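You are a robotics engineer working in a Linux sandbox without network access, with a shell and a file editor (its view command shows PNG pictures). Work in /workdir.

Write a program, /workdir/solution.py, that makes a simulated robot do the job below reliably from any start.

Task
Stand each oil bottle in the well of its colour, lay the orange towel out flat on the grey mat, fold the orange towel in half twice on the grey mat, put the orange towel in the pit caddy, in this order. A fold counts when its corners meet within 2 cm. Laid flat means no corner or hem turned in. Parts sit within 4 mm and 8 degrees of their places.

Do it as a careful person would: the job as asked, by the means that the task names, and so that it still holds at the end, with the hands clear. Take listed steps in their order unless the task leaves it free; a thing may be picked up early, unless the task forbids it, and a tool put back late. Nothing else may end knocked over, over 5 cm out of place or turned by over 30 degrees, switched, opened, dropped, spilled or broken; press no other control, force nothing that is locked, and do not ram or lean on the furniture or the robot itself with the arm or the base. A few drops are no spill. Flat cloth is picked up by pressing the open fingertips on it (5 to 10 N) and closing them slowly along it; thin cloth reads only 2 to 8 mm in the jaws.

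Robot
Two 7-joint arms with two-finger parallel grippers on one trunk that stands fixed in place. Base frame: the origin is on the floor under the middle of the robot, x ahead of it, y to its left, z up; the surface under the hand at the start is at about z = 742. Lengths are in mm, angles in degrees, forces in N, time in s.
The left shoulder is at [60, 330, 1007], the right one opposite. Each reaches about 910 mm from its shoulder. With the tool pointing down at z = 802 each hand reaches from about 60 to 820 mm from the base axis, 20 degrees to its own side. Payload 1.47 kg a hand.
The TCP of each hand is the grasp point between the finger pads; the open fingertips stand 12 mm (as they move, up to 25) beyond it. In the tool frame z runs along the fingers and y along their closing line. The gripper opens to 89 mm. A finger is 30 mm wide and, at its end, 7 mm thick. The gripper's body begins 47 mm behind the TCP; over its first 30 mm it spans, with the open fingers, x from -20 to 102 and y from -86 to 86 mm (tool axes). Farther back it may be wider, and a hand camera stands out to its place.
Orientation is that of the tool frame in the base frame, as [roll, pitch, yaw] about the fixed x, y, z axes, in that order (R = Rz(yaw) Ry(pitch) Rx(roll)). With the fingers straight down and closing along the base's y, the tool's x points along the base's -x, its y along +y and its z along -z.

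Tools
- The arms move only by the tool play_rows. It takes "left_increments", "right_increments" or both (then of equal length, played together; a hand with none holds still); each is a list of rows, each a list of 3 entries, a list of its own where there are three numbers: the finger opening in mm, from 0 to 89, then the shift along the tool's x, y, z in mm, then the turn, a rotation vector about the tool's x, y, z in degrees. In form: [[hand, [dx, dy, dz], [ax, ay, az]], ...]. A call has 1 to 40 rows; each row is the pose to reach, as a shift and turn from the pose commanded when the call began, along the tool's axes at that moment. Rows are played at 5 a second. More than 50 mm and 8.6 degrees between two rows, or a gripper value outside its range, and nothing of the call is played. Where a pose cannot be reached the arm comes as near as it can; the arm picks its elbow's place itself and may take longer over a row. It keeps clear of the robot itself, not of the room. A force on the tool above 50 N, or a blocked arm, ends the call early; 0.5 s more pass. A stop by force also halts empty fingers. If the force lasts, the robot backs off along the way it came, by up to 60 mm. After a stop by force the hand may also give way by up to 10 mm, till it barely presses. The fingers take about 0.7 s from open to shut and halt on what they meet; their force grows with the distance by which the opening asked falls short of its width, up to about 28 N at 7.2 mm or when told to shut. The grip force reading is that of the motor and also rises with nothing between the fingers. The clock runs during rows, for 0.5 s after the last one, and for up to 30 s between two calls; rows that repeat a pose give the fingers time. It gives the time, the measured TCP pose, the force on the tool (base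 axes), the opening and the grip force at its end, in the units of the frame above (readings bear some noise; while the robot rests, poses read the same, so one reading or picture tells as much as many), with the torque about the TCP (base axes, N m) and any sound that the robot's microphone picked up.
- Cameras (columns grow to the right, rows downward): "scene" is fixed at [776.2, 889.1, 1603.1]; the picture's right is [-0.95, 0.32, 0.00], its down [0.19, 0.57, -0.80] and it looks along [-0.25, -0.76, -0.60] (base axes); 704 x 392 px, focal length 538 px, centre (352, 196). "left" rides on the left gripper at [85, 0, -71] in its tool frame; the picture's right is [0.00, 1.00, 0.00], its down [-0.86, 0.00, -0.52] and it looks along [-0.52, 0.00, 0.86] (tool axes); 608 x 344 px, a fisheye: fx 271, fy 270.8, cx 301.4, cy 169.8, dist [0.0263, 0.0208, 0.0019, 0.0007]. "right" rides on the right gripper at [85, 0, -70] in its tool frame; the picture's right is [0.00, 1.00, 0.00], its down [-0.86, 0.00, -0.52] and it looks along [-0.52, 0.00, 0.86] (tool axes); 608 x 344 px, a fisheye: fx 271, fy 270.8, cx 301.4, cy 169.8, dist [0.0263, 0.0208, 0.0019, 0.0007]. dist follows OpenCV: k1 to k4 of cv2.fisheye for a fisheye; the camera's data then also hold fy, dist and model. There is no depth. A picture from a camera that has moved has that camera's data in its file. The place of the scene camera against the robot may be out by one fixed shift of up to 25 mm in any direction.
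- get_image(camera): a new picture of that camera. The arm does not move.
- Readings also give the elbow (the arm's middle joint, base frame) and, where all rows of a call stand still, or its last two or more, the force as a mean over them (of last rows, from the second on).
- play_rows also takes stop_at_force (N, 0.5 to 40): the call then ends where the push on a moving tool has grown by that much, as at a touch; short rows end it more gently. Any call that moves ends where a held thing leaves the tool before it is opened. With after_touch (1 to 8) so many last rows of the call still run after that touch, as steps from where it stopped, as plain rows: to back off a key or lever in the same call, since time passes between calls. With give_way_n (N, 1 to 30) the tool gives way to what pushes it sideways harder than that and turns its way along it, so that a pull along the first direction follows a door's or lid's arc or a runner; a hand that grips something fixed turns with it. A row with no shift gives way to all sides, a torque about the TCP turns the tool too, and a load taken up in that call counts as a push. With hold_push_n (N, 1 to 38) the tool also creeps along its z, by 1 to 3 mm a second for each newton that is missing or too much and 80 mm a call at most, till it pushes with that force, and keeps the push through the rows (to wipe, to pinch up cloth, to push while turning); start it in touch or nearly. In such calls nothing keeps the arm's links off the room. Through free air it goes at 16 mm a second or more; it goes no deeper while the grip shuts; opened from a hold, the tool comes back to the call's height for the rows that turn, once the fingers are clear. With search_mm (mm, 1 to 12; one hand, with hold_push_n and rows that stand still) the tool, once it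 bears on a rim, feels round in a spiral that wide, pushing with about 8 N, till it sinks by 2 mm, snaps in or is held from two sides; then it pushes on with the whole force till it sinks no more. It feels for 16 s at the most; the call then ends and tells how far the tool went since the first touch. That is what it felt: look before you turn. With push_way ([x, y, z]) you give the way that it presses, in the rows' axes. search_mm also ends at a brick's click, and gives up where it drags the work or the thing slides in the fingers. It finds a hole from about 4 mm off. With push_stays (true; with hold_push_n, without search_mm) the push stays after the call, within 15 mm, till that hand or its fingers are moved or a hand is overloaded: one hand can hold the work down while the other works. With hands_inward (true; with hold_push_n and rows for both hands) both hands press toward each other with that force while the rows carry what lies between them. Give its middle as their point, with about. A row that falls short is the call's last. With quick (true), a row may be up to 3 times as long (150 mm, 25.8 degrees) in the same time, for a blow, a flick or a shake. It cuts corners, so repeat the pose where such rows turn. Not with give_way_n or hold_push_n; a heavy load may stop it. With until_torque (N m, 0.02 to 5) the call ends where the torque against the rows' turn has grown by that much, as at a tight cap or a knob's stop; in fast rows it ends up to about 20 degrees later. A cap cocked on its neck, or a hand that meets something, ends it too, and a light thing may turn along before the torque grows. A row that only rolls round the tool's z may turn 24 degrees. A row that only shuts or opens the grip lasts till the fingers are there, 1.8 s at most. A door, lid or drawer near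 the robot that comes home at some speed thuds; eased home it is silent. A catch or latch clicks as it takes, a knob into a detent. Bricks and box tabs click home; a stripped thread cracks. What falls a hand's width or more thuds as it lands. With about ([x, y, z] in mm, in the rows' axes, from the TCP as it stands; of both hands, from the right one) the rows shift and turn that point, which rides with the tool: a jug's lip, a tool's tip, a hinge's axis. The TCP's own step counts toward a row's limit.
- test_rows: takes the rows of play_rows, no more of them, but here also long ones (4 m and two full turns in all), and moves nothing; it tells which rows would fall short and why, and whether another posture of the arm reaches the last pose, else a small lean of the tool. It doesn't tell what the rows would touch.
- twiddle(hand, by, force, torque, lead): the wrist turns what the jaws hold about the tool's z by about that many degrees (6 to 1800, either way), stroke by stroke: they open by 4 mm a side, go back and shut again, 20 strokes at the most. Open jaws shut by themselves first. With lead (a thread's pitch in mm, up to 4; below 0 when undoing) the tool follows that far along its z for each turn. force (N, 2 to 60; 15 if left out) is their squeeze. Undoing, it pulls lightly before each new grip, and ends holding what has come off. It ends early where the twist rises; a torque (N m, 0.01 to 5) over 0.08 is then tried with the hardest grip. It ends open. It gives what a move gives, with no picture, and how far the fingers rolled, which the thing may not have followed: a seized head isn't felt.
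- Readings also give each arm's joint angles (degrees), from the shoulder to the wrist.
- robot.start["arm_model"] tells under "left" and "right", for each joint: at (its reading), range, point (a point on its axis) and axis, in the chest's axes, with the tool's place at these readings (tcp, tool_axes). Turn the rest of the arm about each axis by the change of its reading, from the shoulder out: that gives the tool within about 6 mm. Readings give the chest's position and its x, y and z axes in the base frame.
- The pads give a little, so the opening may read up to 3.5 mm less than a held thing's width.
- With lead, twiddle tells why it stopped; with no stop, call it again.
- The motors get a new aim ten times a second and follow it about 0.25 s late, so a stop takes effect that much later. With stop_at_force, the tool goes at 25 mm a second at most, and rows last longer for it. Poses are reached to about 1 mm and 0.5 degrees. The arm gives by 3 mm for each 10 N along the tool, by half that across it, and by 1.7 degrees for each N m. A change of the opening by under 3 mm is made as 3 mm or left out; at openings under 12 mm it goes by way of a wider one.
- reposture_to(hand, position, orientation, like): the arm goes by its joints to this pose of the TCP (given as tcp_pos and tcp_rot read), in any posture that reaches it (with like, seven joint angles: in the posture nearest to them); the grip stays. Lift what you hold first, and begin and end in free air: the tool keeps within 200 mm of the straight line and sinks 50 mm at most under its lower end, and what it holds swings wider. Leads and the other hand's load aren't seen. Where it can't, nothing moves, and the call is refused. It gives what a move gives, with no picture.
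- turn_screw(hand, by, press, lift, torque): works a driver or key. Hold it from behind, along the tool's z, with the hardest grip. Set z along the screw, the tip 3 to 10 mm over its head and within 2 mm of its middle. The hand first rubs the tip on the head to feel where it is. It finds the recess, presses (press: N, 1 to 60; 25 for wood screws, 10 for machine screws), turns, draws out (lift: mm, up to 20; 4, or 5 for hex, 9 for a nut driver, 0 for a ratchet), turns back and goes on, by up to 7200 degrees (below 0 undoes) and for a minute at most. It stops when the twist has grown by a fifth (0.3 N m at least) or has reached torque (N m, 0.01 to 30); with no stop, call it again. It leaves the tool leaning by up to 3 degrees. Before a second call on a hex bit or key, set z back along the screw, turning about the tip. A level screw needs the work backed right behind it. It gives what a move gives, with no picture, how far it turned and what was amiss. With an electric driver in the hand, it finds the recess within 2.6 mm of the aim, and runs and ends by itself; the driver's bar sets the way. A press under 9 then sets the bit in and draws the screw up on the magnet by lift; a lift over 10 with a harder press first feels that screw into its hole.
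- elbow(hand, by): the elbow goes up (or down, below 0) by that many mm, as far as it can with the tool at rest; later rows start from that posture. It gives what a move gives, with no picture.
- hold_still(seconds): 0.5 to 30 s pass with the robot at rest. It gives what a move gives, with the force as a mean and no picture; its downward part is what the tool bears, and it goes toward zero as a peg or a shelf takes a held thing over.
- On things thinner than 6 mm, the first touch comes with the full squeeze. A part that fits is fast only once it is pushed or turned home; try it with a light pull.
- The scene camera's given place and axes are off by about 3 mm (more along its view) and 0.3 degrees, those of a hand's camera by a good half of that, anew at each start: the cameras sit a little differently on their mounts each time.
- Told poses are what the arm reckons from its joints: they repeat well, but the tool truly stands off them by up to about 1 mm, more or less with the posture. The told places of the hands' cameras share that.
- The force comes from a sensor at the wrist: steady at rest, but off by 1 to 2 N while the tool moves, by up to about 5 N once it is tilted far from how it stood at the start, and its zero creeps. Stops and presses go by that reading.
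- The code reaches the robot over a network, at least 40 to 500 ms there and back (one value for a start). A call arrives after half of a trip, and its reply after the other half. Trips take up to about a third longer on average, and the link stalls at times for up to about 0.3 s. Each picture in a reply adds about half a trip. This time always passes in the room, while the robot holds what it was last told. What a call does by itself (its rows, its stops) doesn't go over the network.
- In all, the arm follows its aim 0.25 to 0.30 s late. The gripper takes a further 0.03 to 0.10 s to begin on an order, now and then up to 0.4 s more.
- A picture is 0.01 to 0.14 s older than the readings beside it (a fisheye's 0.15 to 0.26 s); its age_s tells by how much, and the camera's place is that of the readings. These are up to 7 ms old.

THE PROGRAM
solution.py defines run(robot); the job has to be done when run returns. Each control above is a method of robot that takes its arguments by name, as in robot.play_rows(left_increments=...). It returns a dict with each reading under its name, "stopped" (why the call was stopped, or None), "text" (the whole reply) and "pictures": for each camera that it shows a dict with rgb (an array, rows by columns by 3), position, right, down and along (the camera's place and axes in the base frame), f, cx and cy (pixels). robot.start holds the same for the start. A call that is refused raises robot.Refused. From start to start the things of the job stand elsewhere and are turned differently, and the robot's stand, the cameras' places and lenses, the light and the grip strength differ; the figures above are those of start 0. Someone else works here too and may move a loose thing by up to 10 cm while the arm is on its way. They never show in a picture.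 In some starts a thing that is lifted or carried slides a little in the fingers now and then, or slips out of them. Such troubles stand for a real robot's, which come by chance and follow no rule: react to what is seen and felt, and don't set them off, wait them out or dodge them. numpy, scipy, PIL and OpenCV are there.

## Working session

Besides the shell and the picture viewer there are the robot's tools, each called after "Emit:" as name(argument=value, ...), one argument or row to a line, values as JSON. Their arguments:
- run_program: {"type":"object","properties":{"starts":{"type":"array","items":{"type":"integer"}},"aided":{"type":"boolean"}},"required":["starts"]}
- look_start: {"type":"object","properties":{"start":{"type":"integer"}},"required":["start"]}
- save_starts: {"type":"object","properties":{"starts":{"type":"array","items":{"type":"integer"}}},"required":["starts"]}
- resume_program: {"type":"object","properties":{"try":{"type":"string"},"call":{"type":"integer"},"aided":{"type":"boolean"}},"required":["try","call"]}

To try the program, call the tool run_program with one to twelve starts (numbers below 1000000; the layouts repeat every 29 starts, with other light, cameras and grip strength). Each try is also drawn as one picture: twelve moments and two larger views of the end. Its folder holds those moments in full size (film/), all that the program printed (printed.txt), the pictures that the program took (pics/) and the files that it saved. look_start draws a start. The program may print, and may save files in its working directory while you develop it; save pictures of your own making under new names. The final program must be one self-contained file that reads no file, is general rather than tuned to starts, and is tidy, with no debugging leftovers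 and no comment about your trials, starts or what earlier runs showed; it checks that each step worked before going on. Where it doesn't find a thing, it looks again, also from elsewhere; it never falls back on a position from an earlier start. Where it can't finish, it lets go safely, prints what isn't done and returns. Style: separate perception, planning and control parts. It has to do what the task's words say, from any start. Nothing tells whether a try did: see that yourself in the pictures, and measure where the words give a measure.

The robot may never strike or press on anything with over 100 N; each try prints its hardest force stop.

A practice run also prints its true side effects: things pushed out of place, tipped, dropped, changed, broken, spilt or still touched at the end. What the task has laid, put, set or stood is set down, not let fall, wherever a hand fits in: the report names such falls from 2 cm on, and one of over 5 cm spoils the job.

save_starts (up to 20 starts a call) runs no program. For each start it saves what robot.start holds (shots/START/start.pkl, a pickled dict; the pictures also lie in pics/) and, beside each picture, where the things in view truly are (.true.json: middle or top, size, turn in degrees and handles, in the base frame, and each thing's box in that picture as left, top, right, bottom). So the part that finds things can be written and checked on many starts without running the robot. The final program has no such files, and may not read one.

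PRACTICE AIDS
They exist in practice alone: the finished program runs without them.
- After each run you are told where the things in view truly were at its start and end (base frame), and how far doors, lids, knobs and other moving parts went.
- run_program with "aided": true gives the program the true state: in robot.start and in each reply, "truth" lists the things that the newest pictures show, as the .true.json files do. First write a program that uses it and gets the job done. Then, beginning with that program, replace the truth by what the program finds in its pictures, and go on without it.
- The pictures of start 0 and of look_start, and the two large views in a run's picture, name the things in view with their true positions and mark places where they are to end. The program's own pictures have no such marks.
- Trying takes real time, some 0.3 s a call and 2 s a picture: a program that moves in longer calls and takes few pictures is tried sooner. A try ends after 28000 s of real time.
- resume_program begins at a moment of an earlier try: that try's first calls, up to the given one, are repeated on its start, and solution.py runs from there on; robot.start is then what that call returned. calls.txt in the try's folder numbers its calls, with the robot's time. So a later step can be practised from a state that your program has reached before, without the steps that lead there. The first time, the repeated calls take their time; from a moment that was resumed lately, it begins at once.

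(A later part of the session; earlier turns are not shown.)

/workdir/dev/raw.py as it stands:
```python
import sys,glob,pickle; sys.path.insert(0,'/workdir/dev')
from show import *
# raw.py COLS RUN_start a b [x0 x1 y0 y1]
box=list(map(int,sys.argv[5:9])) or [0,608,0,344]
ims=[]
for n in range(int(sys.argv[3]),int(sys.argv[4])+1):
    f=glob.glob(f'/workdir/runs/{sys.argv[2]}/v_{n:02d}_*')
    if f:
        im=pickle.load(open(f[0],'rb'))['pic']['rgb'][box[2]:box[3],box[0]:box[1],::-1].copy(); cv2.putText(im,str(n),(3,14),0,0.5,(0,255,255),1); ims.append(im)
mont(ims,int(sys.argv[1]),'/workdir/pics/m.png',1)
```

View /workdir/pics/m.png

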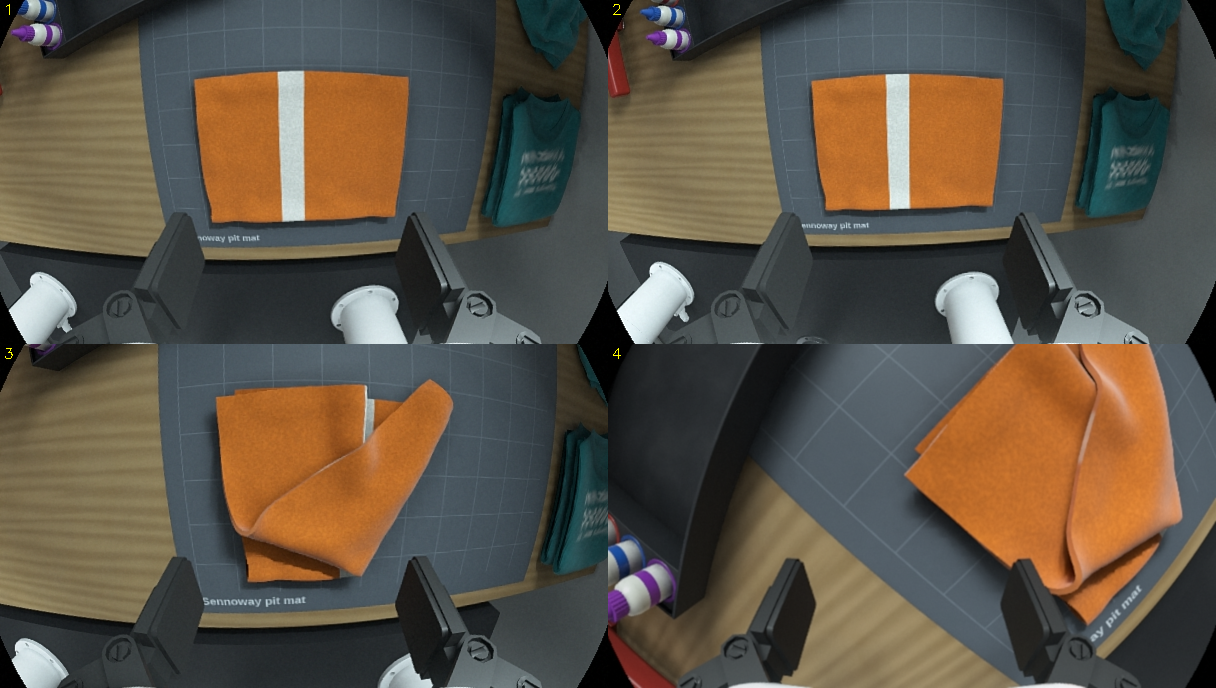

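```bash
cd /workdir && for d in runs/056_start*; do echo "== $d"; tail -n +2 $d/printed.txt; done; sed -n '/^def edge_pinch/,/^def plan_release/p' src_bak2/c_plan3.py; sed -n '/^class EdgePinch/,/^Hold/p' src_bak2/c_plan2.py; sed -n '/def fold_along/,$p' src_bak2/e_towel.py
```

```text
== runs/056_start1
n4 [25] 196x263 BA (11,2) CD (12,0) w10.8 [27] 195x144 B(11,2) C(6,21) D(-10,1) max 26 | w7.2 [29] 191x147 B(19,75) C(12,97) D(-2,78) max 98 A at (90,-24) z (7,9,16,19)
n10 [41] 197x265 BA (10,7) CD (18,6) w12.0 [43] 195x138 B(10,7) C(13,7) D(1,-8) max 19 | w8.4 [45] 190x147 B(16,9) C(20,11) D(9,1) max 23 A at (92,63) z (7,12,22,28)
== runs/056_start11
n4 [26] 190x273 BA (-17,20) CD (11,18) w9.9 [28] 190x136 B(-17,20) C(2,10) D(-3,6) max 26 | w8.8 [30] 197x145 B(-11,26) C(1,17) D(0,16) max 28 A at (110,51) z (21,12,16,33)
n5 [38] 184x275 BA (13,18) CD (35,20) w7.2 [40] 201x146 B(12,20) C(43,-8) D(-85,-59) max 138 | w7.7 [42] 191x177 B(-17,12) C(17,-9) D(-151,-134) max 209 A at (93,76) z (5,17,44,6)
== runs/056_start12
  dbg('   rim F',r1(f),'M',m.round(3),'contact',r1(np.array(across)@(np.array([-m[1],m[0]])*1000/f[2])))
solution.py:1343: RuntimeWarning: invalid value encountered in matmul
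  dbg('   rim F',r1(f),'M',m.round(3),'contact',r1(np.array(across)@(np.array([-m[1],m[0]])*1000/f[2])))
rim b in (0, 0) -1.0; r in (0, 0) -2.0; y in (0, 0) 1.4; g in (0, 0) -2.1; 
n4 [27] 196x263 BA (8,2) CD (11,1) w10.7 [29] 198x142 B(9,2) C(-3,26) D(-5,10) max 27 | w8.9 [31] 193x139 B(2,4) C(-4,23) D(-10,19) max 23 A at (105,50) z (11,38,18,41)
n4 [37] 193x285 BA (-19,30) CD (12,26) w8.9 [39] 205x153 B(-20,30) C(-45,-28) D(7,-8) max 63 | w10.0 [41] 190x148 B(-5,20) C(-27,-23) D(18,2) max 51 A at (108,53) z (28,7,21,53)
== runs/056_start14
n3 [28] 197x264 BA (7,4) CD (9,5) w12.4 [30] 196x142 B(7,4) C(2,17) D(-4,0) max 18 | w9.2 [32] 193x146 B(8,7) C(15,19) D(11,2) max 24 A at (89,56) z (5,9,12,23)
n4 [40] 196x272 BA (-25,17) CD (11,20) w8.8 [42] 195x139 B(-25,19) C(-9,12) D(-16,11) max 31 | w9.7 [44] 201x143 B(-18,23) C(2,17) D(4,22) max 29 A at (97,55) z (5,9,7,18)
== runs/056_start16
n6 [28] 195x271 BA (-23,18) CD (13,16) w8.5 [30] 192x139 B(-23,17) C(-13,17) D(-18,12) max 29 | w8.7 [32] 193x143 B(-14,23) C(-12,24) D(-17,21) max 27 A at (109,59) z (35,30,38,48)
n4 [38] 193x270 BA (-17,14) CD (12,14) w8.1 [40] 186x139 B(-17,15) C(-55,4) D(-12,1) max 55 | w12.0 [42] 183x146 B(-13,25) C(-24,27) D(0,17) max 36 A at (112,55) z (6,7,16,41)
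== runs/056_start22
n9 [31] 193x265 BA (-3,6) CD (10,6) w11.6 [33] 197x142 B(-3,7) C(2,19) D(1,4) max 19 | w8.4 [35] 192x144 B(1,11) C(7,24) D(6,11) max 25 A at (99,50) z (6,11,16,28)
n14 [54] 194x276 BA (-7,18) CD (12,15) w8.8 [56] 194x143 B(-7,17) C(7,-1) D(2,-5) max 24 | w9.2 [58] 194x139 B(-10,21) C(11,7) D(9,7) max 25 A at (99,54) z (9,5,24,30)
== runs/056_start4
n5 [26] 195x271 BA (-6,12) CD (16,12) w8.8 [28] 196x139 B(-6,12) C(6,10) D(-4,0) max 14 | w8.4 [30] 202x143 B(-5,15) C(11,19) D(5,11) max 22 A at (91,55) z (7,10,20,28)
n12 [45] 195x270 BA (2,12) CD (9,12) w8.8 [47] 193x142 B(2,12) C(12,11) D(12,-4) max 19 | w8.0 [49] 195x140 B(3,14) C(17,18) D(20,8) max 25 A at (81,53) z (7,11,16,29)
== runs/056_start7
n14 [36] 196x263 BA (12,2) CD (17,1) w12.6 [38] 193x140 B(12,3) C(1,16) D(-13,-4) max 26 | w10.0 [40] 189x231 B(22,167) C(15,181) D(4,168) max 181 A at (91,-107) z (45,7,7,23)
n8 [49] 194x274 BA (3,18) CD (14,17) w9.6 [51] 195x142 B(3,18) C(16,-3) D(6,-2) max 25 | w8.1 [53] 191x186 B(-5,155) C(12,135) D(9,139) max 155 A at (99,-80) z (20,7,10,24)
== runs/056_start8
n8 [29] 195x263 BA (10,3) CD (8,3) w12.5 [31] 196x137 B(10,3) C(2,11) D(-2,-6) max 17 | w8.3 [33] 191x143 B(7,9) C(0,21) D(-2,5) max 21 A at (100,53) z (8,21,20,34)
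n11 [47] 194x270 BA (-23,15) CD (15,16) w10.4 [49] 190x142 B(-22,16) C(-15,16) D(-20,8) max 27 | w10.4 [51] 192x144 B(-15,21) C(-6,23) D(-6,16) max 25 A at (108,53) z (26,13,21,39)
== runs/056_start9
n5 [28] 193x263 BA (-4,8) CD (16,7) w7.6 [30] 190x153 B(-4,8) C(-4,24) D(-105,-124) max 179 | w6.4 [32] 194x203 B(1,17) C(1,29) D(-102,-124) max 184 A at (99,34) z (12,13,5,5)
n7 [42] 196x275 BA (-24,21) CD (15,21) w11.6 [44] 197x141 B(-25,22) C(0,10) D(-3,4) max 33 | w8.8 [46] 198x143 B(-21,23) C(7,13) D(7,12) max 31 A at (104,53) z (5,10,8,24)
def edge_pinch(xy, inward, bite, tilt, scoop, turn):
    """A pinch on all layers of an edge: the outer finger stands on the mat beside it and
    sweeps it up against the inner one, which stands `bite` inside it and stays there."""
    opening = bite + BESIDE
    pose = pose_at(xy + (bite - opening / 2) * inward, TABLE, heading(inward) + turn, opening, tilt * inward)
    return Pinch(by_fingertip(pose), (opening / 2 - 4.0) * inward, scoop)


def plan_turnover(corner, out):
    """The right hand's pinch on the doubled towel's right edge, which ends at `corner`, and its
    arc to the left edge. The arc comes down steeply, so that no drooping corner is dragged under."""
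    over = left_of(out)
    start = corner - 95.0 * out
    pinch = edge_pinch(start, over, 40.0, 12.0, 8.0, -90.0)
    radius = TURNOVER / 2 - 36.0
    arc = ((-0.85 * radius, 0.55 * radius, 9.0), (-0.5 * radius, 0.95 * radius, 2.0),
           (0.0, 1.1 * radius + 8.0, -5.0), (0.55 * radius, 0.95 * radius + 14.0, -12.0),
           (0.92 * radius, 0.6 * radius + 20.0, -19.0), (radius + 6.0, 55.0, -22.0),
           (radius + 3.0, 38.0, -22.0), (radius, 26.0, -22.0))
    return pinch, [{"right": by_fingertip(pose_at(start + (TURNOVER / 2 + along) * over, TABLE + z,
                                                  pinch.pose.yaw, 0.0, lean * over))} for along, z, lean in arc]


def corner_pinch(room, corner, out):
    """The left hand's pinch on the packet's far left corner, where the towel's four corners lie."""
    pinches = (edge_pinch(corner, way(heading(out) - 135.0), 48.0, 14.0, 18.0, turn) for turn in (90.0, -90.0))
    turn = heading(room.caddy.inward) - heading(out)

    def cost(pinch):
        stowed = pose_at(room.caddy.tray + 60.0 * room.caddy.inward, TABLE, pinch.pose.yaw + turn, 0.0)
        return awkwardness(room, "left", pinch.pose) + max(abs(roll("left", stowed)) - 125.0, 0.0) / 3.0

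    return min(pinches, key=cost)


def packet_side(room):
    """Where to lay the doubled towel, so that the hands have room to fold it again and to pick it up."""
    mat, far = room.mat, FRONT + PACKET[0]

    def cost(side):
        pinch, legs = plan_turnover(mat.place(far, side - TOWEL_WIDTH / 2), mat.out)
        corner = mat.place(far, side + TOWEL_WIDTH / 2 + 10.0)
        opened = shifted(legs[-1]["right"], 30.0 * mat.left)._replace(grip=50.0)
        taking = shifted(corner_pinch(room, corner, mat.out).pose, 12.0 * mat.left)
        return (awkwardness(room, "right", pinch.pose) + awkwardness(room, "right", opened)
                + awkwardness(room, "left", taking) + abs(side - 40.0) / 100.0)

    return min(np.arange(-90.0, clear_side(room, FRONT, PACKET[0] + 30.0, TOWEL_WIDTH + 20.0) + 1.0, 5.0), key=cost)


def plan_doubling(room, poses):
    """Legs that lift the ridge till both halves hang, and legs that lay them down together."""
    pair, side = pair_of(poses), packet_side(room)
    square = pair._replace(out=heading(room.mat.out))
    stops = ((200.0, 198.0), (160.0, 153.0), (100.0, 98.0), (20.0, 25.0), (0.0, 8.0))
    legs = [square.at(room.mat.place(FRONT + 15.0 + depth, side), TABLE + z) for depth, z in stops]
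    return [pair.at(middle_of(poses), TABLE + 208.0), legs[0]], legs[1:]


# ----------------------------------------------------------------------- stowing the towel

def along_diagonal(corner, out, turn, stops):
    """Legs of the left hand, which holds the packet's corner, over the diagonal that starts there."""
    inward = way(heading(out) - 135.0)
    diagonal = -unit(PACKET @ [out, left_of(out)])
    return [{"left": within_reach("left", pose_at(corner + 42.0 * inward + along * diagonal, TABLE + z,
                                                  heading(inward) + turn, 0.0, 14.0 * inward))} for along, z in stops]


def plan_raising(corner, out, turn):
    """Legs that peel the packet off the mat by its corner, till it hangs higher than the bottles."""
    return along_diagonal(corner, out, turn, ((20.0, 75.0), (70.0, 145.0), (135.0, 260.0), (135.0, 345.0)))


def plan_lowering(caddy, turn):
    """Legs that lay the hanging packet along the tray, with the hand ending away from the bottles."""
    corner = caddy.tray + (PACKET / 2 - INSET) @ [caddy.inward, left_of(caddy.inward)]
    return along_diagonal(corner, caddy.inward, turn, ((135.0, 345.0), (145.0, 255.0), (150.0, 217.0), (120.0, 177.0),
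                                                       (80.0, 118.0), (35.0, 65.0), (0.0, 28.0), (-20.0, 15.0)))
    def fold_along(self):
        """Turns the right edge of the doubled towel over onto the left one."""
        box = self.cloth.box(self.mat.out)
        near, far = self.cloth.corners(box)[1:3]
        out = unit(far - near)
        pinch, legs = plan_turnover(far + MARGIN * left_of(out), out)
        if not self.pinch({"right": pinch}, 12.0):
            raise Slipped
        print('w%.1f' % self.arms.width('right'), end=' ')
        self.carry(legs, step=12.0)
        self.release("right", left_of(out), 50.0)
        self.arms.shift(["right"], 10.0 * left_of(out), 40.0, step=12.0)
        self.arms.shift(["right"], z=100.0)
        return box.place(0.0, box.width / 4)

    def stow(self):
        """Takes the packet by its four corners and lays it in the tray."""
        corner, out = self.cloth.stack(self.mat.out)
        pinch = corner_pinch(self.room, corner, out)
        turn = wrap(pinch.pose.yaw - heading(pinch.slide))
        if not self.pinch({"left": pinch}, 12.0):
            raise Slipped
        print('w%.1f' % self.arms.width('left'), end=' ')
        self.carry(plan_raising(corner, out, turn), step=15.0)
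        caddy = self.bottles.caddy
        self.carry(plan_lowering(caddy, turn)[:1], step=20.0)
        self.arms.wait(1.0)
        self.arms.picture("left")
        self.carry(plan_lowering(caddy, turn)[1:], step=12.0)
        self.release("left", way(heading(caddy.inward) + 45.0), 38.0)
        self.arms.shift(["left"], z=50.0, step=12.0)
        self.arms.move({"left": drawn_in("left", shifted(self.arms.pose("left"), z=100.0))})
```

```bash
cd /workdir && for n in 057 058 059 060 061 062 063 064 065 066; do for d in runs/${n}_start*; do echo "== $d"; cat $d/printed.txt | cut -c1-200 | head -24; done; done
```

```text
== runs/057_start1
[2] 196x264 [[443.0, -93.0], [454.0, -91.0], [455.0, -348.0], [443.0, -348.0]]
2.0 (-25, -30) (0, 10) [4] 197x266 A(-1,10) B(-1,10) C(7,9) D(7,8)
4.0 (-25, -30) (0, -10) [6] 197x263 A(1,-4) B(1,-5) C(0,0) D(0,0)
2.0 (-25, -60) (-8, 0) [8] 196x264 A(-3,1) B(-3,2) C(0,0) D(0,1)
2.0 (-60, -130) (-8, 8) [10] 196x265 A(-5,6) B(-5,5) C(-1,12) D(-1,10)
5.0 (-60, -130) (-8, 8) [12] 197x264 A(-8,9) B(-8,9) C(-3,10) D(-3,10)
== runs/058_start1
Pair(yaws={'left': -89.74177700868846, 'right': -90.24099160813259}, span=208.06607926117795, out=2.4415152086360763, slant=0.0)
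(0, 0) BA (9,-2) CD (12,-2)
(55, 0) BA (3,6) CD (12,6)
(55, 55) BA (7,2) CD (9,2)
(0, 55) BA (8,0) CD (14,0)
(30, -20) BA (5,6) CD (11,7)
(55, 0) BA (4,8) CD (10,9)
(0, 0) BA (5,6) CD (8,7)
free BA (4,6) CD (8,6)
== runs/059_start4
(-75,-202,41) C (-21,-240,43) D (5,-214,66)
(-72,-175,79) C (-18,-211,86) D (7,-180,104)
(-71,-133,99) C (-15,-167,111) D (7,-104,123)
(-72,-87,93) C (-7,-110,105) D (8,-56,111)
(-70,-57,70) C (-5,-76,83) D (9,-23,82)
(-71,-44,55) C (-4,-60,68) D (7,-7,62)
(-71,-47,39) C (-3,-59,48) D (0,0,47)
(-71,-50,26) C (-4,-66,35) D (-7,1,45)
== runs/060_start4
(-72,-132,99) C (-12,-159,114) D (-13,-74,103)
(-72,-87,92) C (-3,-97,102) D (-15,-29,78)
(-72,-56,64) C (-2,-61,75) D (-7,-9,41)
(-71,-47,42) C (-3,-52,58) D (-1,-6,24)
(-71,-49,26) C (-7,-52,50) D (0,-6,20)
(-72,-54,32) C (-3,-55,51) D (1,-7,20)
(-73,-10,44) C (-4,-16,23) D (3,-7,19)
(-73,10,104) C (-4,-16,23) D (3,-7,19)
[10] 193x145 B(-6,12) C(-4,-16) D(3,-7) max 28
== runs/061_start4
0.01 12.0 40.0 w 7.6
20.0 12.0 40.0 w 7.2
15.0 25.0 40.0 w 7.6
20.0 16.0 30.0 w 55.6
Traceback (most recent call last):
  File "solution.py", line 1711, in run
    def run(robot): _run(_Robot(robot))
                    ~~~~^^^^^^^^^^^^^^^
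  File "solution.py", line 1668, in run
    T.carry(legs[:2],step=12.); A.wait(.5); A.picture('right')
    ~~~~~~~^^^^^^^^^^^^^^^^^^^
  File "solution.py", line 1480, in carry
    raise Slipped
<run_path>.Slipped
== runs/062_start4
w 7.6
(-62,-133,102) C (10,-122,126) D (-9,-152,124)
(-62,-88,97) C (-4,-44,92) D (-6,-97,119)
(-62,-54,70) C (-1,-14,58) D (-5,-60,91)
(-61,-46,48) C (8,-14,49) D (-6,-56,70)
(-62,-50,26) C (4,-16,36) D (-8,-65,48)
(-61,-57,32) C (6,-15,30) D (-2,-49,51)
(-62,-12,44) C (11,-13,20) D (-2,-21,21)
[16] 198x148 B(-6,12) C(11,-13) D(-2,-21) max 33
== runs/063_start4
w 9.2
(4,0,6) A(73,109,2) B(66,121,5) C(87,-103,2) D(70,-114,3)
(-4,0,64) A(80,77,2) B(76,90,5) C(86,-66,2) D(71,-82,2)
(0,0,161) A(69,16,42) B(74,33,51) C(73,-17,58) D(68,-10,42)
(1,110,150) A(72,125,32) B(77,141,41) C(75,93,47) D(70,101,31)
(1,85,105) A(72,98,2) B(76,126,4) C(74,48,6) D(69,85,2)
(0,40,55) A(76,86,6) B(75,133,2) C(75,38,4) D(70,81,2)
(0,0,25) A(75,84,10) B(73,111,6) C(75,38,3) D(70,80,2)
(1,-8,16) A(77,83,7) B(79,97,8) C(75,36,3) D(71,80,2)
[18] 204x153 B(5,11) C(0,-46) D(-6,-3) max 57
== runs/064_start1
[2] 197x264 A(73,125) B(84,127) C(85,-130) D(73,-130)
w 11.5
hang A(55,7,35) B(76,34,61) C(66,-22,40) D(57,-19,36)
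  hang A(55,5,34) B(76,34,60) C(66,-21,39) D(56,-18,35)
(0, 0, 80) A(58,121,17) B(82,106,13) C(70,97,2) D(63,109,3)
  hang A(39,20,31) B(69,5,63) C(37,-8,25) D(33,1,28)
(50, 50, 80) A(62,124,19) B(93,87,11) C(59,99,3) D(64,115,2)
  hang A(29,26,27) B(77,20,68) C(33,-5,27) D(21,8,24)
(50, 50, 30) A(47,133,12) B(92,84,2) C(48,85,2) D(46,126,2)
  hang A(14,33,19) B(69,8,64) C(33,-6,30) D(1,11,19)
(50, 0, 80) A(33,139,10) B(87,83,2) C(55,91,3) D(35,131,2)
  hang A(13,16,7) B(78,9,65) C(37,-22,31) D(-1,-6,7)
(30, 30, 80) A(27,146,8) B(85,86,3) C(56,98,4) D(27,139,2)
  hang A(0,39,9) B(75,15,66) C(26,-4,26) D(-17,18,6)
(65, 45, 50) A(27,158,23) B(92,81,2) C(51,99,3) D(6,147,4)
  hang A(19,38,5) B(80,9,66) C(33,-14,30) D(15,32,2)
(50, 50, 80) A(12,168,12) B(91,87,2) C(48,112,4) D(15,165,2)
open A(15,161,13) B(92,80,4) C(49,104,4) D(17,158,2)
[19] 182x200 B(77,-81) C(34,-57) D(2,-3) max 112
== runs/065_start1
[2] 197x264 A(73,125) B(84,127) C(85,-130) D(73,-130)
z 4.3 -> 5.3 w 11.2
shut A(77,93,4) B(88,94,8) C(85,-99,7) D(73,-99,3) 11.2
hang A(72,24,62) B(86,44,77) C(86,-17,68) D(77,-14,63) 10.8
  hang A(73,26,65) B(88,43,79) C(87,-14,70) D(79,-11,64) 10.8
(0, 0, 80) A(80,96,11) B(92,96,15) C(89,67,3) D(81,85,2) 11.2
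  hang A(72,16,60) B(85,9,76) C(63,-26,49) D(64,-7,53) 10.8
(50, 50, 80) A(85,94,17) B(99,79,16) C(86,73,2) D(83,87,2) 10.8
  hang A(76,15,59) B(82,11,73) C(64,-23,49) D(63,-9,53) 9.6
(50, 0, 60) A(86,100,15) B(94,88,17) C(85,78,2) D(83,87,6) 9.2
  hang A(86,0,58) B(80,9,70) C(62,-40,53) D(60,-27,53) 7.9
(30, 30, 80) A(104,90,11) B(98,86,16) C(96,59,3) D(96,79,2) 7.9
open A(108,78,10) B(102,74,16) C(97,47,3) D(98,68,2) 33.6
[14] 190x153 B(-5,-4) C(-11,-31) D(-10,-11) max 33
== runs/066_start1
w 12.8
(-83,-227,5) C (6,-256,18) D (-4,-253,13)
(-90,-216,19) C (-5,-252,27) D (-15,-252,10)
(-87,-213,40) C (0,-243,46) D (-5,-244,32)
(-88,-191,52) C (2,-209,72) D (-5,-218,60)
(-86,-152,58) C (-3,-106,43) D (-10,-129,38)
(-84,-92,56) C (3,-57,37) D (-8,-73,33)
(-84,-36,51) C (5,-3,38) D (-6,-18,33)
(-85,-33,34) C (2,1,25) D (-6,-17,23)
(-84,-39,40) C (4,2,19) D (-5,-19,28)
(-85,5,52) C (5,2,17) D (-1,-19,21)
[13] 191x137 B(11,1) C(5,2) D(-1,-19) max 23
```

```bash
cd /workdir && python3 dev/raw.py 3 066_start1 3 8 120 500 60 344; cp pics/m.png pics/m1.png; ls runs/061_start4/*.pkl | wc -l; cat dev/e61.py
```

```text
15
def run(robot):
    A,B,T=setup(robot,(574,103,174),(515,-155)); ids=[1,2,3,0]
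    for scoop,tilt,bite in ((0.01,12.,40.),(20.,12.,40.),(15.,25.,40.),(20.,16.,30.)):
        T.look(T.mat.place(150,0),330.,TABLE+6)
        box=T.cloth.box(T.mat.out); near,far=T.cloth.corners(box)[1:3]; out=unit(far-near)
        pinch,legs=turnover(far+MARGIN*left_of(out),out,50.,tilt,scoop,bite=bite)
        T.pinch({'right':pinch},12.); print(scoop,tilt,bite,'w',A.width('right')); A.picture('right')
        T.carry(legs[:2],step=12.); A.wait(.5); A.picture('right')
        T.carry([legs[0],{'right':shifted(pinch.shut(pinch.pose),-30*left_of(out),8.)}],step=12.)
        T.release('right',-left_of(out),60.); A.shift(['right'],z=80.)
```

View /workdir/pics/m.png

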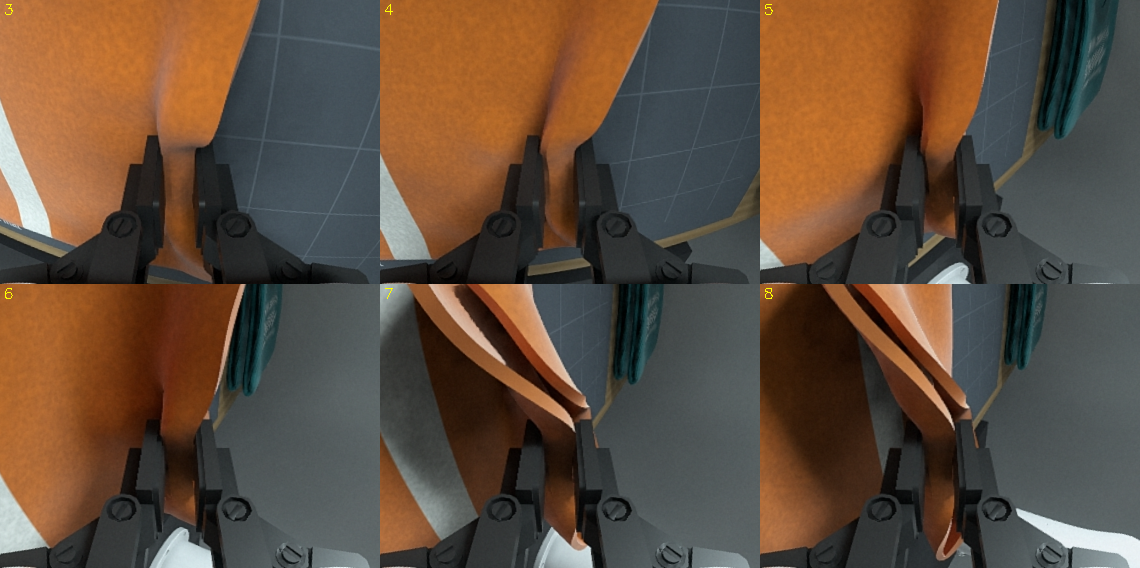

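```bash
cd /workdir && ls runs | tr '\n' ' '; echo; for n in 4 5 6 7 8 9 10 11 12 13 14 15 16 17; do echo "--- e$n: $(wc -l < dev/e$n.py)"; grep -m3 -n "def \|#" dev/e$n.py | cut -c1-150; done
```

```text
003_start0 004_start20 005_start20 006_start0 006_start9 007_start0 008_start0 009_start0 010_start0 011_start0 012_start0 013_start0 014_start0 015_start0 016_start0 017_start0 018_start0 019_start0 020_start0 021_start0 022_start0 023_start0 023_start12 023_start21 023_start26 023_start7 023_start9 024_start0 024_start7 024_start9 025_start0 025_start7 025_start9 026_start1 026_start10 026_start11 026_start13 026_start14 026_start2 026_start26 026_start3 026_start4 026_start5 026_start6 026_start8 027_start1 027_start10 027_start2 027_start3 027_start5 028_start1 028_start10 028_start2 028_start3 028_start5 029_start11 029_start13 029_start14 029_start2 029_start4 029_start5 030_start0 031_start1 031_start10 031_start13 031_start2 031_start20 031_start3 031_start4 031_start5 032_start10 032_start13 032_start2 032_start20 033_start10 033_start12 033_start13 033_start14 033_start17 033_start19 033_start22 033_start6 033_start7 033_start8 034_start7 035_start12 036_start7 037_start7 038_start7 039_start10 039_start13 039_start14 039_start17 039_start19 039_start22 039_start6 039_start7 039_start8 040_start1 040_start11 040_start12 040_start14 040_start20 040_start26 040_start3 040_start9 041_start1 041_start11 041_start12 041_start20 041_start3 041_start9 042_start1 043_start14 044_start1 044_start11 044_start12 044_start14 044_start2 044_start20 044_start5 044_start8 045_start11 046_start11 047_start14 048_start11 049_start11 050_start11 051_start14 052_start14 053_start11 054_start1 055_start11 055_start12 055_start14 055_start16 055_start2 055_start5 056_start1 056_start11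 056_start12 056_start14 056_start16 056_start22 056_start4 056_start7 056_start8 056_start9 057_start1 058_start1 059_start4 060_start4 061_start4 062_start4 063_start4 064_start1 065_start1 066_start1 067_start1 
--- e4: 27
1:def run(robot):
10:    def two(x,y,z,w): return dict(left=reach('left',(x,y+w/2),z,0,yaw=0),right=reach('right',(x,y-w/2),z,0,yaw=0))
--- e5: 28
1:def run(robot):
5:    # second pass from the far corners, left hand leaning
6:    def two(x,y,z,w,yaw=0): return dict(left=reach('left',(x,y+w/2),z,0,yaw=yaw),right=reach('right',(x,y-w/2),z,0,yaw=yaw))
--- e6: 37
1:def run(robot):
--- e7: 31
1:def trial(b,h,xy,yaw,opening,force,rows,mode,lean=(0,0)):
18:def run(robot):
--- e8: 23
1:def run(robot):
--- e9: 20
1:def run(robot):
--- e10: 16
1:def run(robot):
--- e11: 18
1:def run(robot):
--- e12: 17
1:def run(robot):
--- e13: 8
1:def run(robot):
--- e14: 9
1:def run(robot):
--- e15: 17
1:def run(robot):
--- e16: 17
1:def run(robot):
--- e17: 18
1:def run(robot):
```

```bash
cd /workdir && for n in 011 012 013 014 015 016 017 018 019 020 021 022; do for d in runs/${n}_start*; do echo "== $d"; cat $d/printed.txt | cut -c1-170 | tail -7; done; done; cat dev/e14.py dev/e17.py
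```

```text
== runs/011_start0
  t=64.2 l [ 469.3 -121.1  833.9] err [   1.3   68.9 -306.1] 24.5d F [-0.2, 0.1, -1.1] w 4.5/27.8 roll 52 q [19, 39, 36, 94, -26, 54, 43] stopped in row 3 (right hand): t
  t=64.2 r [ 389.4 -327.4  830.6] err [ -78.6   52.6 -309.4] 20.2d F [0.1, -0.1, -0.4] w 0.0/23.1 roll 7 q [12, -13, -12, 156, -5, 37, 24] stopped in row 3 (right hand): 
width 330.7 [(4.5, 27.7), (0.0, 23.3)]
  towel hang [[781.0, -80.0, 917.0], [776.0, -136.0, 1113.0], [825.0, -46.0, 824.0], [788.0, -219.0, 744.0]] 0.16 1143.0
  towel laid [[533.0, -65.0, 744.0], [356.0, -126.0, 748.0], [647.0, -69.0, 745.0], [750.0, -189.0, 769.0]] 0.41 772.0
[(4.0, 27.5), (0.0, 23.3)]
  towel laid [[533.0, -65.0, 744.0], [352.0, -113.0, 744.0], [647.0, -69.0, 745.0], [750.0, -189.0, 769.0]] 0.43 772.0
== runs/012_start0
pinch 64.5 [(770.6, 6.6), (771.5, 7.7)] [(4.5, 27.6), (4.5, 27.9)]
  towel grip [[378.0, -329.0, 742.0], [473.0, -97.0, 743.0], [627.0, -151.0, 745.0], [611.0, -404.0, 746.0]] 0.58 773.0
width 230.9 [(4.5, 28.3), (4.0, 27.7)]
  towel hang [[757.0, -427.0, 1083.0], [770.0, -203.0, 1085.0], [764.0, -154.0, 776.0], [767.0, -409.0, 761.0]] 0.09 1118.0
  towel laid [[386.0, -425.0, 743.0], [363.0, -177.0, 744.0], [709.0, -161.0, 745.0], [705.0, -417.0, 747.0]] 0.92 759.0
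[(4.0, 27.4), (4.0, 28.0)]
  towel laid [[403.0, -422.0, 744.0], [338.0, -180.0, 744.0], [709.0, -161.0, 745.0], [705.0, -417.0, 747.0]] 0.93 759.0
== runs/013_start0
  towel grip [[373.0, -292.0, 743.0], [452.0, -121.0, 743.0], [627.0, -150.0, 745.0], [614.0, -404.0, 746.0]] 0.57 772.0
  t=62.4 l [ 462.1 -206.7 1133.8] err [-0.9 -1.7 -6.2] 0.4d F [-0.2, 0.0, -2.0] w 4.0/27.5 roll 53 q [33, 33, 36, 54, -22, 80, 62] 
width 204.4 [(4.5, 27.8), (6.0, 4.6)]
  towel hang [[740.0, -398.0, 1106.0], [754.0, -212.0, 1114.0], [832.0, -153.0, 817.0], [795.0, -396.0, 792.0]] 0.14 1141.0
  towel laid [[352.0, -396.0, 746.0], [351.0, -195.0, 746.0], [721.0, -157.0, 745.0], [722.0, -414.0, 747.0]] 0.97 760.0
[(4.0, 27.4), (6.0, 4.9)]
  towel laid [[353.0, -416.0, 744.0], [349.0, -176.0, 745.0], [722.0, -157.0, 745.0], [722.0, -414.0, 747.0]] 1.0 756.0
== runs/014_start0
pinch 97.8 [([536.2, -184.2, 770.0], [-0.5, 0.1, 7.1]), ([539.8, -397.9, 770.3], [0.3, 0.6, 8.5])] [(4.8, 21.2), (4.5, 27.9)]
  towel grip [[371.0, -421.0, 744.0], [367.0, -169.0, 745.0], [706.0, -158.0, 745.0], [705.0, -414.0, 747.0]] 0.92 761.0
  towel hang [[570.0, -400.0, 765.0], [583.0, -156.0, 770.0], [605.0, -150.0, 769.0], [589.0, -398.0, 768.0]] 0.08 957.0
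  towel laid [[549.0, -406.0, 749.0], [553.0, -150.0, 746.0], [562.0, -146.0, 752.0], [558.0, -403.0, 752.0]] 0.49 767.0
[(4.8, 21.5), (4.5, 27.9)]
  towel laid [[549.0, -406.0, 749.0], [554.0, -151.0, 746.0], [563.0, -147.0, 752.0], [558.0, -403.0, 752.0]] 0.52 762.0
== runs/015_start0
pinch 132.2 [([470.1, -274.4, 773.4], [-2.0, 0.4, 10.7])] [(88.8, 0.0), (10.8, 25.4)]
  towel grip [[553.0, -384.0, 749.0], [561.0, -176.0, 746.0], [570.0, -172.0, 753.0], [561.0, -381.0, 753.0]] 0.41 793.0
  towel hang [[548.0, -284.0, 781.0], [539.0, -250.0, 782.0], [559.0, -233.0, 802.0], [551.0, -310.0, 791.0]] 0.12 915.0
  towel laid [[554.0, -325.0, 744.0], [551.0, -302.0, 745.0], [570.0, -313.0, 755.0], [548.0, -346.0, 744.0]] 0.24 786.0
[(88.8, 0.0), (10.5, 24.6)]
  towel laid [[555.0, -321.0, 744.0], [553.0, -299.0, 745.0], [573.0, -311.0, 753.0], [550.0, -344.0, 744.0]] 0.26 787.0
== runs/016_start0
pinch 131.6 [([498.2, -270.5, 773.5], [-1.2, 0.2, 10.2])] [(88.8, 0.0), (9.5, 27.3)]
  towel grip [[560.0, -385.0, 749.0], [561.0, -176.0, 747.0], [571.0, -173.0, 753.0], [567.0, -381.0, 753.0]] 0.44 782.0
  towel hang [[586.0, -223.0, 796.0], [545.0, -196.0, 794.0], [569.0, -182.0, 803.0], [562.0, -237.0, 787.0]] 0.14 912.0
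  towel laid [[570.0, -285.0, 746.0], [539.0, -246.0, 752.0], [565.0, -246.0, 754.0], [558.0, -280.0, 744.0]] 0.23 794.0
[(88.8, 0.1), (8.8, 26.8)]
  towel laid [[569.0, -284.0, 745.0], [538.0, -246.0, 746.0], [579.0, -254.0, 746.0], [558.0, -279.0, 744.0]] 0.24 786.0
== runs/017_start0
pinch 131.2 [([481.8, -375.1, 774.2], [-0.3, 0.5, 9.9])] [(88.8, 0.0), (10.5, 26.3)]
  towel grip [[542.0, -415.0, 747.0], [559.0, -168.0, 746.0], [569.0, -164.0, 752.0], [548.0, -416.0, 751.0]] 0.47 768.0
  towel hang [[539.0, -317.0, 837.0], [559.0, -168.0, 746.0], [569.0, -164.0, 752.0], [544.0, -320.0, 842.0]] 0.3 855.0
  towel laid [[547.0, -212.0, 794.0], [559.0, -167.0, 746.0], [569.0, -164.0, 752.0], [552.0, -209.0, 798.0]] 0.23 817.0
[(88.8, 0.1), (8.0, 20.6)]
  towel laid [[558.0, -144.0, 762.0], [560.0, -168.0, 744.0], [569.0, -164.0, 750.0], [557.0, -124.0, 754.0]] 0.29 773.0
== runs/018_start0
  towel flat [[353.0, -416.0, 744.0], [349.0, -176.0, 745.0], [722.0, -157.0, 745.0], [722.0, -414.0, 747.0]] 1.0 756.0
pinch 93.7 [([679.8, -286.1, 770.5], [2.7, 0.0, 7.5])] [(88.8, 0.0), (7.5, 4.1)]
  towel grip [[359.0, -417.0, 744.0], [353.0, -174.0, 744.0], [727.0, -168.0, 744.0], [726.0, -404.0, 744.0]] 0.95 759.0
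  towel hang [[359.0, -417.0, 744.0], [353.0, -174.0, 744.0], [502.0, -202.0, 784.0], [586.0, -317.0, 780.0]] 0.57 870.0
  towel laid [[359.0, -417.0, 744.0], [353.0, -174.0, 744.0], [443.0, -206.0, 750.0], [484.0, -309.0, 758.0]] 0.49 790.0
[(88.8, 0.0), (4.5, 27.8)]
  towel laid [[357.0, -420.0, 744.0], [353.0, -172.0, 745.0], [442.0, -206.0, 750.0], [481.0, -309.0, 758.0]] 0.49 789.0
== runs/019_start0
pinch 130.8 [([486.2, -362.0, 774.6], [-0.1, -3.5, 10.2])] [(88.8, 0.0), (10.8, 26.3)]
  towel grip [[538.0, -404.0, 750.0], [556.0, -157.0, 746.0], [566.0, -153.0, 752.0], [543.0, -403.0, 755.0]] 0.47 766.0
  towel hang [[542.0, -313.0, 808.0], [556.0, -157.0, 746.0], [566.0, -153.0, 752.0], [547.0, -314.0, 815.0]] 0.33 831.0
  towel laid [[550.0, -232.0, 781.0], [557.0, -157.0, 746.0], [566.0, -153.0, 752.0], [554.0, -227.0, 789.0]] 0.24 811.0
[(88.8, 0.1), (8.5, 19.3)]
  towel laid [[554.0, -152.0, 762.0], [557.0, -156.0, 745.0], [567.0, -152.0, 750.0], [555.0, -135.0, 753.0]] 0.27 776.0
== runs/020_start0
  towel grip [[539.0, -160.0, 763.0], [543.0, -161.0, 744.0], [553.0, -158.0, 749.0], [543.0, -140.0, 753.0]] 0.2 790.0
  t=157.6 r [ 473.5 -215.4  894.2] err [-1.5 -0.4 -5.8] 0.5d F [0.1, 0.1, -0.6] w 17.2/21.5 roll -105 q [40, -2, -24, 132, -2, 50, 106] 
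  towel hang [[512.0, -157.0, 833.0], [484.0, -167.0, 792.0], [490.0, -157.0, 798.0], [503.0, -141.0, 813.0]] 0.12 902.0
[(88.8, 0.1), (17.2, 22.4)]
  towel down [[568.0, -251.0, 759.0], [526.0, -265.0, 743.0], [567.0, -246.0, 744.0], [566.0, -233.0, 753.0]] 0.18 799.0
  t=170.5 r [ 512.9 -313.9  871.5] err [-2.1  1.1 -8.5] 0.4d F [0.1, 0.2, -0.4] w 69.5/0.1 roll -92 q [31, 5, -29, 129, 3, 47, 89] 
  towel laid [[574.0, -243.0, 757.0], [526.0, -267.0, 744.0], [571.0, -240.0, 744.0], [569.0, -225.0, 752.0]] 0.22 804.0
== runs/021_start0
pinch 154.4 [([518.3, -204.3, 781.1], [-1.6, -0.9, 11.2])] [(88.8, 0.0), (17.5, 27.1)]
  towel grip [[543.0, -157.0, 765.0], [542.0, -154.0, 744.0], [551.0, -153.0, 749.0], [549.0, -139.0, 763.0]] 0.21 790.0
  towel hang [[448.0, -156.0, 937.0], [425.0, -155.0, 892.0], [435.0, -148.0, 903.0], [454.0, -140.0, 928.0]] 0.11 962.0
[(88.8, 0.1), (16.5, 23.0)]
  towel down [[575.0, -258.0, 769.0], [523.0, -260.0, 744.0], [543.0, -247.0, 744.0], [580.0, -242.0, 759.0]] 0.2 799.0
  towel laid [[590.0, -257.0, 767.0], [523.0, -263.0, 744.0], [545.0, -248.0, 744.0], [586.0, -240.0, 751.0]] 0.23 792.0
== runs/022_start0
pinch 155.1 [([418.0, -210.2, 778.7], [2.3, -0.9, 12.3])] [(88.8, 0.0), (17.5, 27.1)]
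  towel grip [[536.0, -151.0, 762.0], [541.0, -155.0, 745.0], [550.0, -151.0, 750.0], [538.0, -134.0, 753.0]] 0.21 784.0
  t=159.2 r [ 499.8 -212.6  953.3] err [-3.2 -0.6 -6.7] 0.6d F [0.2, 0.3, -0.7] w 16.5/24.8 roll -105 q [29, -2, -14, 121, 0, 61, 105] 
  towel hang [[537.0, -151.0, 820.0], [520.0, -160.0, 793.0], [527.0, -147.0, 797.0], [531.0, -133.0, 810.0]] 0.1 958.0
[(88.8, 0.1), (16.5, 24.3)]
  towel down [[579.0, -249.0, 764.0], [580.0, -256.0, 744.0], [585.0, -242.0, 747.0], [586.0, -233.0, 758.0]] 0.23 797.0
  towel laid [[580.0, -249.0, 764.0], [581.0, -255.0, 744.0], [585.0, -242.0, 747.0], [586.0, -233.0, 758.0]] 0.25 784.0
def run(robot):
    b=Bot(robot)
    b.pic('right')
    c=b.corners()[:,:2]
    u=unit(c[1]+c[2]-c[0]-c[3]); v=np.array([u[1],-u[0]])
    dst=(c[1]+c[2])/2-v*70; src=(c[0]+c[3])/2-v*70
    flip(b,'right',src,dst,force=9,short=4,inset=25,lean=50)
    b.move(right=view('right',dst-u*60,280))
    b.pic('right','laid')
def run(robot):
    b=Bot(robot)
    T={(t['name'],'top' in t):t for t in robot.start['truth']}
    c=np.array(T['pit caddy',False]['centre'][:2]); w=unit(c-np.array(T['pit caddy',True]['top'][:2]))
    b.repost('right',look('right',(520,-210,742),450,yaw=0))
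    b.repost('left',look('left',(520,190,742),450,yaw=0))
    robot.hold_still(seconds=0.5)
    b.pic('right'); b.pic('left')
    tw=T['orange towel',False]['centre']
    b.move(left=look('left',(tw[0]+20,tw[1],750),330,yaw=-20),right=look('right',(480,-380,742),400))
    b.pic('left')
    yaw=pick_yaw('left',c,heading(w))
    b.move(left=look('left',np.r_[c+w*60,780],260,yaw)); b.pic('left')
    b.move(left=look('left',np.r_[c+w*120,780],170,yaw)); b.pic('left')
    b.move(left=look('left',np.r_[c+w*120,780],200,yaw,tilt=0)); b.pic('left')
    b.move(left=look('left',np.r_[c+w*40,820],170,yaw,tilt=0)); b.pic('left')
    y2=wrap(az('left',c)-np.sign(wrap(yaw-az('left',c)))*60)
    b.move(left=look('left',np.r_[c+w*60,780],260,y2)); b.pic('left')
```

```bash
cd /workdir && for n in 045 046 048 049 050 051 052 053 054; do for d in runs/${n}_start*; do echo "== $d"; cat $d/printed.txt | cut -c1-170 | tail -8; done; done; cat dev/e48.py dev/e50.py
```

```text
== runs/045_start11
L (9,5,6) R (9,4,15)
w7.2 w6.4 {} [3] 201x110 A(-24,-18,2) B(-11,-6,2) C(25,8,4) D(10,16,3) max 55
== runs/046_start11
[2] 211x120 A(18,9,2) B(-7,-7,11) C(-5,-8,17) D(-7,5,21) max 30
(64, 6, 20, 0) w16.8 z9 w14.7 hang (69,105,109,122) [4] 183x121 A(0,18,2) B(-6,-7,7) C(6,-10,12) D(1,-2,18) max 29
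(50, -6, 15, 0) w13.6 z13 w12.5 hang (31,63,97,118) [6] 173x124 A(8,32,2) B(-20,-7,2) C(12,-13,2) D(0,-13,10) max 48
(50, -6, 15, 18) w55.7 z146 slip
[7] 178x126 A(16,32,2) B(-12,-6,2) C(4,-14,2) D(-7,-12,12) max 51
(64, 6, 10, 0) w17.6 z12 w16.3 hang (57,87,114,141) [9] 203x157 A(6,63,2) B(19,-12,6) C(-3,-20,6) D(-23,-30,11) max 97
== runs/048_start11
[2] 211x121 A(18,9,2) B(-7,-7,11) C(-5,-8,17) D(-7,5,21) max 30
(64, 6, 20, 0) w55.7 z141 w0.0 hang (2,11,17,21) [4] 211x122 A(18,10,2) B(-6,-6,11) C(-5,-8,17) D(-8,4,21) max 29
== runs/049_start11
[2] 211x121 A(18,9,2) B(-7,-7,11) C(-5,-8,17) D(-7,5,21) max 30
(64, 6, 20, 0) w17.3 z12 w16.0 hang (38,75,78,97) [4] 186x122 A(0,28,2) B(-8,-8,9) C(8,-12,13) D(0,-8,22) max 40
== runs/050_start11
[2] 211x121 A(18,9,2) B(-7,-7,11) C(-5,-8,17) D(-7,5,21) max 30
(50, 5, 18, 16, -25, 4.0, True) w16.0 z12 w14.1 hang (67,179,186,199) [4] 181x172 A(-71,121,2) B(24,-36,2) C(27,-46,7) D(19,-39,14) max 194
(50, 5, 18, 16, 0) w15.2 z15 w14.4 hang (99,73,78,87) [6] 118x167 A(-5,98,11) B(-20,-33,2) C(2,-37,2) D(23,-29,2) max 135
== runs/051_start14
[2] 196x118 A(7,4,4) B(-11,-12,10) C(1,2,14) D(2,5,21) max 24
(50, -6, 14, 14, 14, -25) z4 M [-0.01  0.29 -0.01] w11.5 z9 w10.7 hang (51,89,76,87) [4] 195x118 A(2,10,4) B(-21,-13,8) C(5,-1,8) D(13,4,15) max 38
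(40, -5, 12, 10, 20, -25) z5 M [-0.01  0.09  0.01] w12.0 z9 w9.2 hang (41,83,68,82) [6] 198x123 A(8,7,4) B(-26,-13,10) C(0,0,8) D(18,7,12) max 47
== runs/052_start14
[2] 196x118 A(7,4,4) B(-11,-12,10) C(1,2,14) D(2,5,21) max 24
(52, -4, 14, 18, 14, 45, 0) z2 M [-0.11  0.    0.03] w10.7 z9 w10.1 hang (266,278,287,296) [4] 199x116 A(-3,7,4) B(-9,-13,9) C(5,1,16) D(7,5,23) max 24
(52, -4, 14, 18, 14, 0, 22) z3 M [ 0.05 -0.06  0.09] w15.5 z10 w14.7 hang (267,273,279,297) [6] 200x117 A(-10,4,3) B(-6,-12,4) C(8,2,11) D(8,8,20) max 24
== runs/053_start11
L (9,5,6) R (9,4,15)
z1 M [0.1  0.08 0.06] w4.5 {} [3] 195x263 A(-2,57,2) B(7,61,8) C(0,73,14) D(-6,-190,2) max 263
== runs/054_start1
L (14,0,5) R (9,2,4)
z0 M [ 0.06 -0.02  0.04] w11.2 {} [3] 197x149 A(-3,-8,2) B(10,-8,6) C(-2,18,17) D(-5,-2,22) max 30
def carry(T,op,gap,force,slide,lean=0.,back=True,tilt=0.):
    A=T.arms; cl=T.cloth; box=cl.box(T.mat.out); out=box.out
    end=box.middle-cl.reach(box.middle,-out)*out
    xy=end+(gap+op/2)*out; yaw=heading(out)+90
    p=pinch_at('right',xy,yaw,op,slide*out)
    T.pinch({'right':p},force); p1=A.pose('right'); print('w%.1f z%.0f'%(A.width('right'),fingertip(p1)[2]-742),end=' ')
    observe(T,box.middle,d=230.,z=850.,lean=80.); A.wait(.5); snap(T)
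    x0=fingertip(p1)[:2]
    def at(s,z,l=0.): return {'right':by_fingertip(pose_at(x0+s*out,TABLE+z,yaw,0.,l*out+p.pose.lean))}
    filmed(T,[at(20,75),at(70,135),at(115,200)],15.); A.wait(1.)
    A.picture('right'); print('w%.1f'%A.width('right'),'hang',iv(cs()[IDS,2]-742),end=' ')
    filmed(T,[at(115,165),at(110,145),at(70,100),at(35,58),at(0,25),at(-8,fingertip(p1)[2]-742+3)],12.)
    A.move({'right':A.pose('right')},least=3,hold_push_n=4.)
    A.move({'right':shifted(A.pose('right'),-slide*out)._replace(grip=op)},least=8,hold_push_n=4.); snap(T)
    A.shift(['right'],z=100.,step=15.,rest=2); snap(T)
    return box.middle
def run(robot):
    global IDS
    A,T=setup(robot)
    T.look(cs()[:,:2].mean(0)-[95,-60],330.)
    IDS=np.argsort(cs()[:,2]); print(size(T),stack(IDS))
    for v in V:
        print(v,end=' ')
        xy=carry(T,*v)
        T.look(xy,330.); print(size(T),stack(IDS))
def carry(T,op,gap,force,slide,side,back=4.,film=False):
    A=T.arms; cl=T.cloth; box=cl.box(T.mat.out); out=-box.out
    c=cs(); far=(c[:,:2]@box.out).min()          # shortest layer
    xy=box.place(0.,side); xy=xy+(far-xy@box.out)*box.out+(gap+op/2)*out; yaw=heading(box.out)+90
    p=pinch_at('right',xy,yaw,op,slide*out)
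    if not T.pinch({'right':p},force): raise Slipped
    p1=A.pose('right'); print('w%.1f z%.0f'%(A.width('right'),fingertip(p1)[2]-742),end=' ')
    go=filmed if film else (lambda T,l,s:T.carry(l,s))
    if film: observe(T,box.middle,d=230.,z=850.,lean=80.); A.wait(.5); snap(T)
    x0=fingertip(p1)[:2]
    def at(s,z,l=0.): return {'right':by_fingertip(pose_at(x0+s*out,TABLE+z,yaw,0.,l*out+p.pose.lean))}
    go(T,[at(20,75),at(70,135),at(115,200)],15.); A.wait(1.)
    A.picture('right'); print('w%.1f'%A.width('right'),'hang',iv(cs()[IDS,2]-742),end=' ')
    go(T,[at(115,165),at(110,145),at(70,100),at(35,58),at(0,25),at(-8,fingertip(p1)[2]-742+3)],12.)
    if back:
        A.move({'right':A.pose('right')},least=3,hold_push_n=back)
        A.move({'right':shifted(A.pose('right'),-slide*out)._replace(grip=op)},least=8,hold_push_n=back)
    else: A.move({'right':shifted(A.pose('right'),-slide*out)._replace(grip=op)},least=6)
    if film: snap(T)
    A.shift(['right'],z=100.,step=15.,rest=2)
    if film: snap(T)
    return box.middle
def run(robot):
    global IDS
    A,T=setup(robot)
    T.look(cs()[:,:2].mean(0)-[95,-60],330.)
    IDS=np.argsort(cs()[:,2]); print(size(T),stack(IDS))
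    for v in V:
        print(v,end=' ')
        try: xy=carry(T,*v)
        except Slipped: print('slip'); T.let_go(['right']); xy=T.cloth.middle
        T.look(xy,330.); print(size(T),stack(IDS))
```

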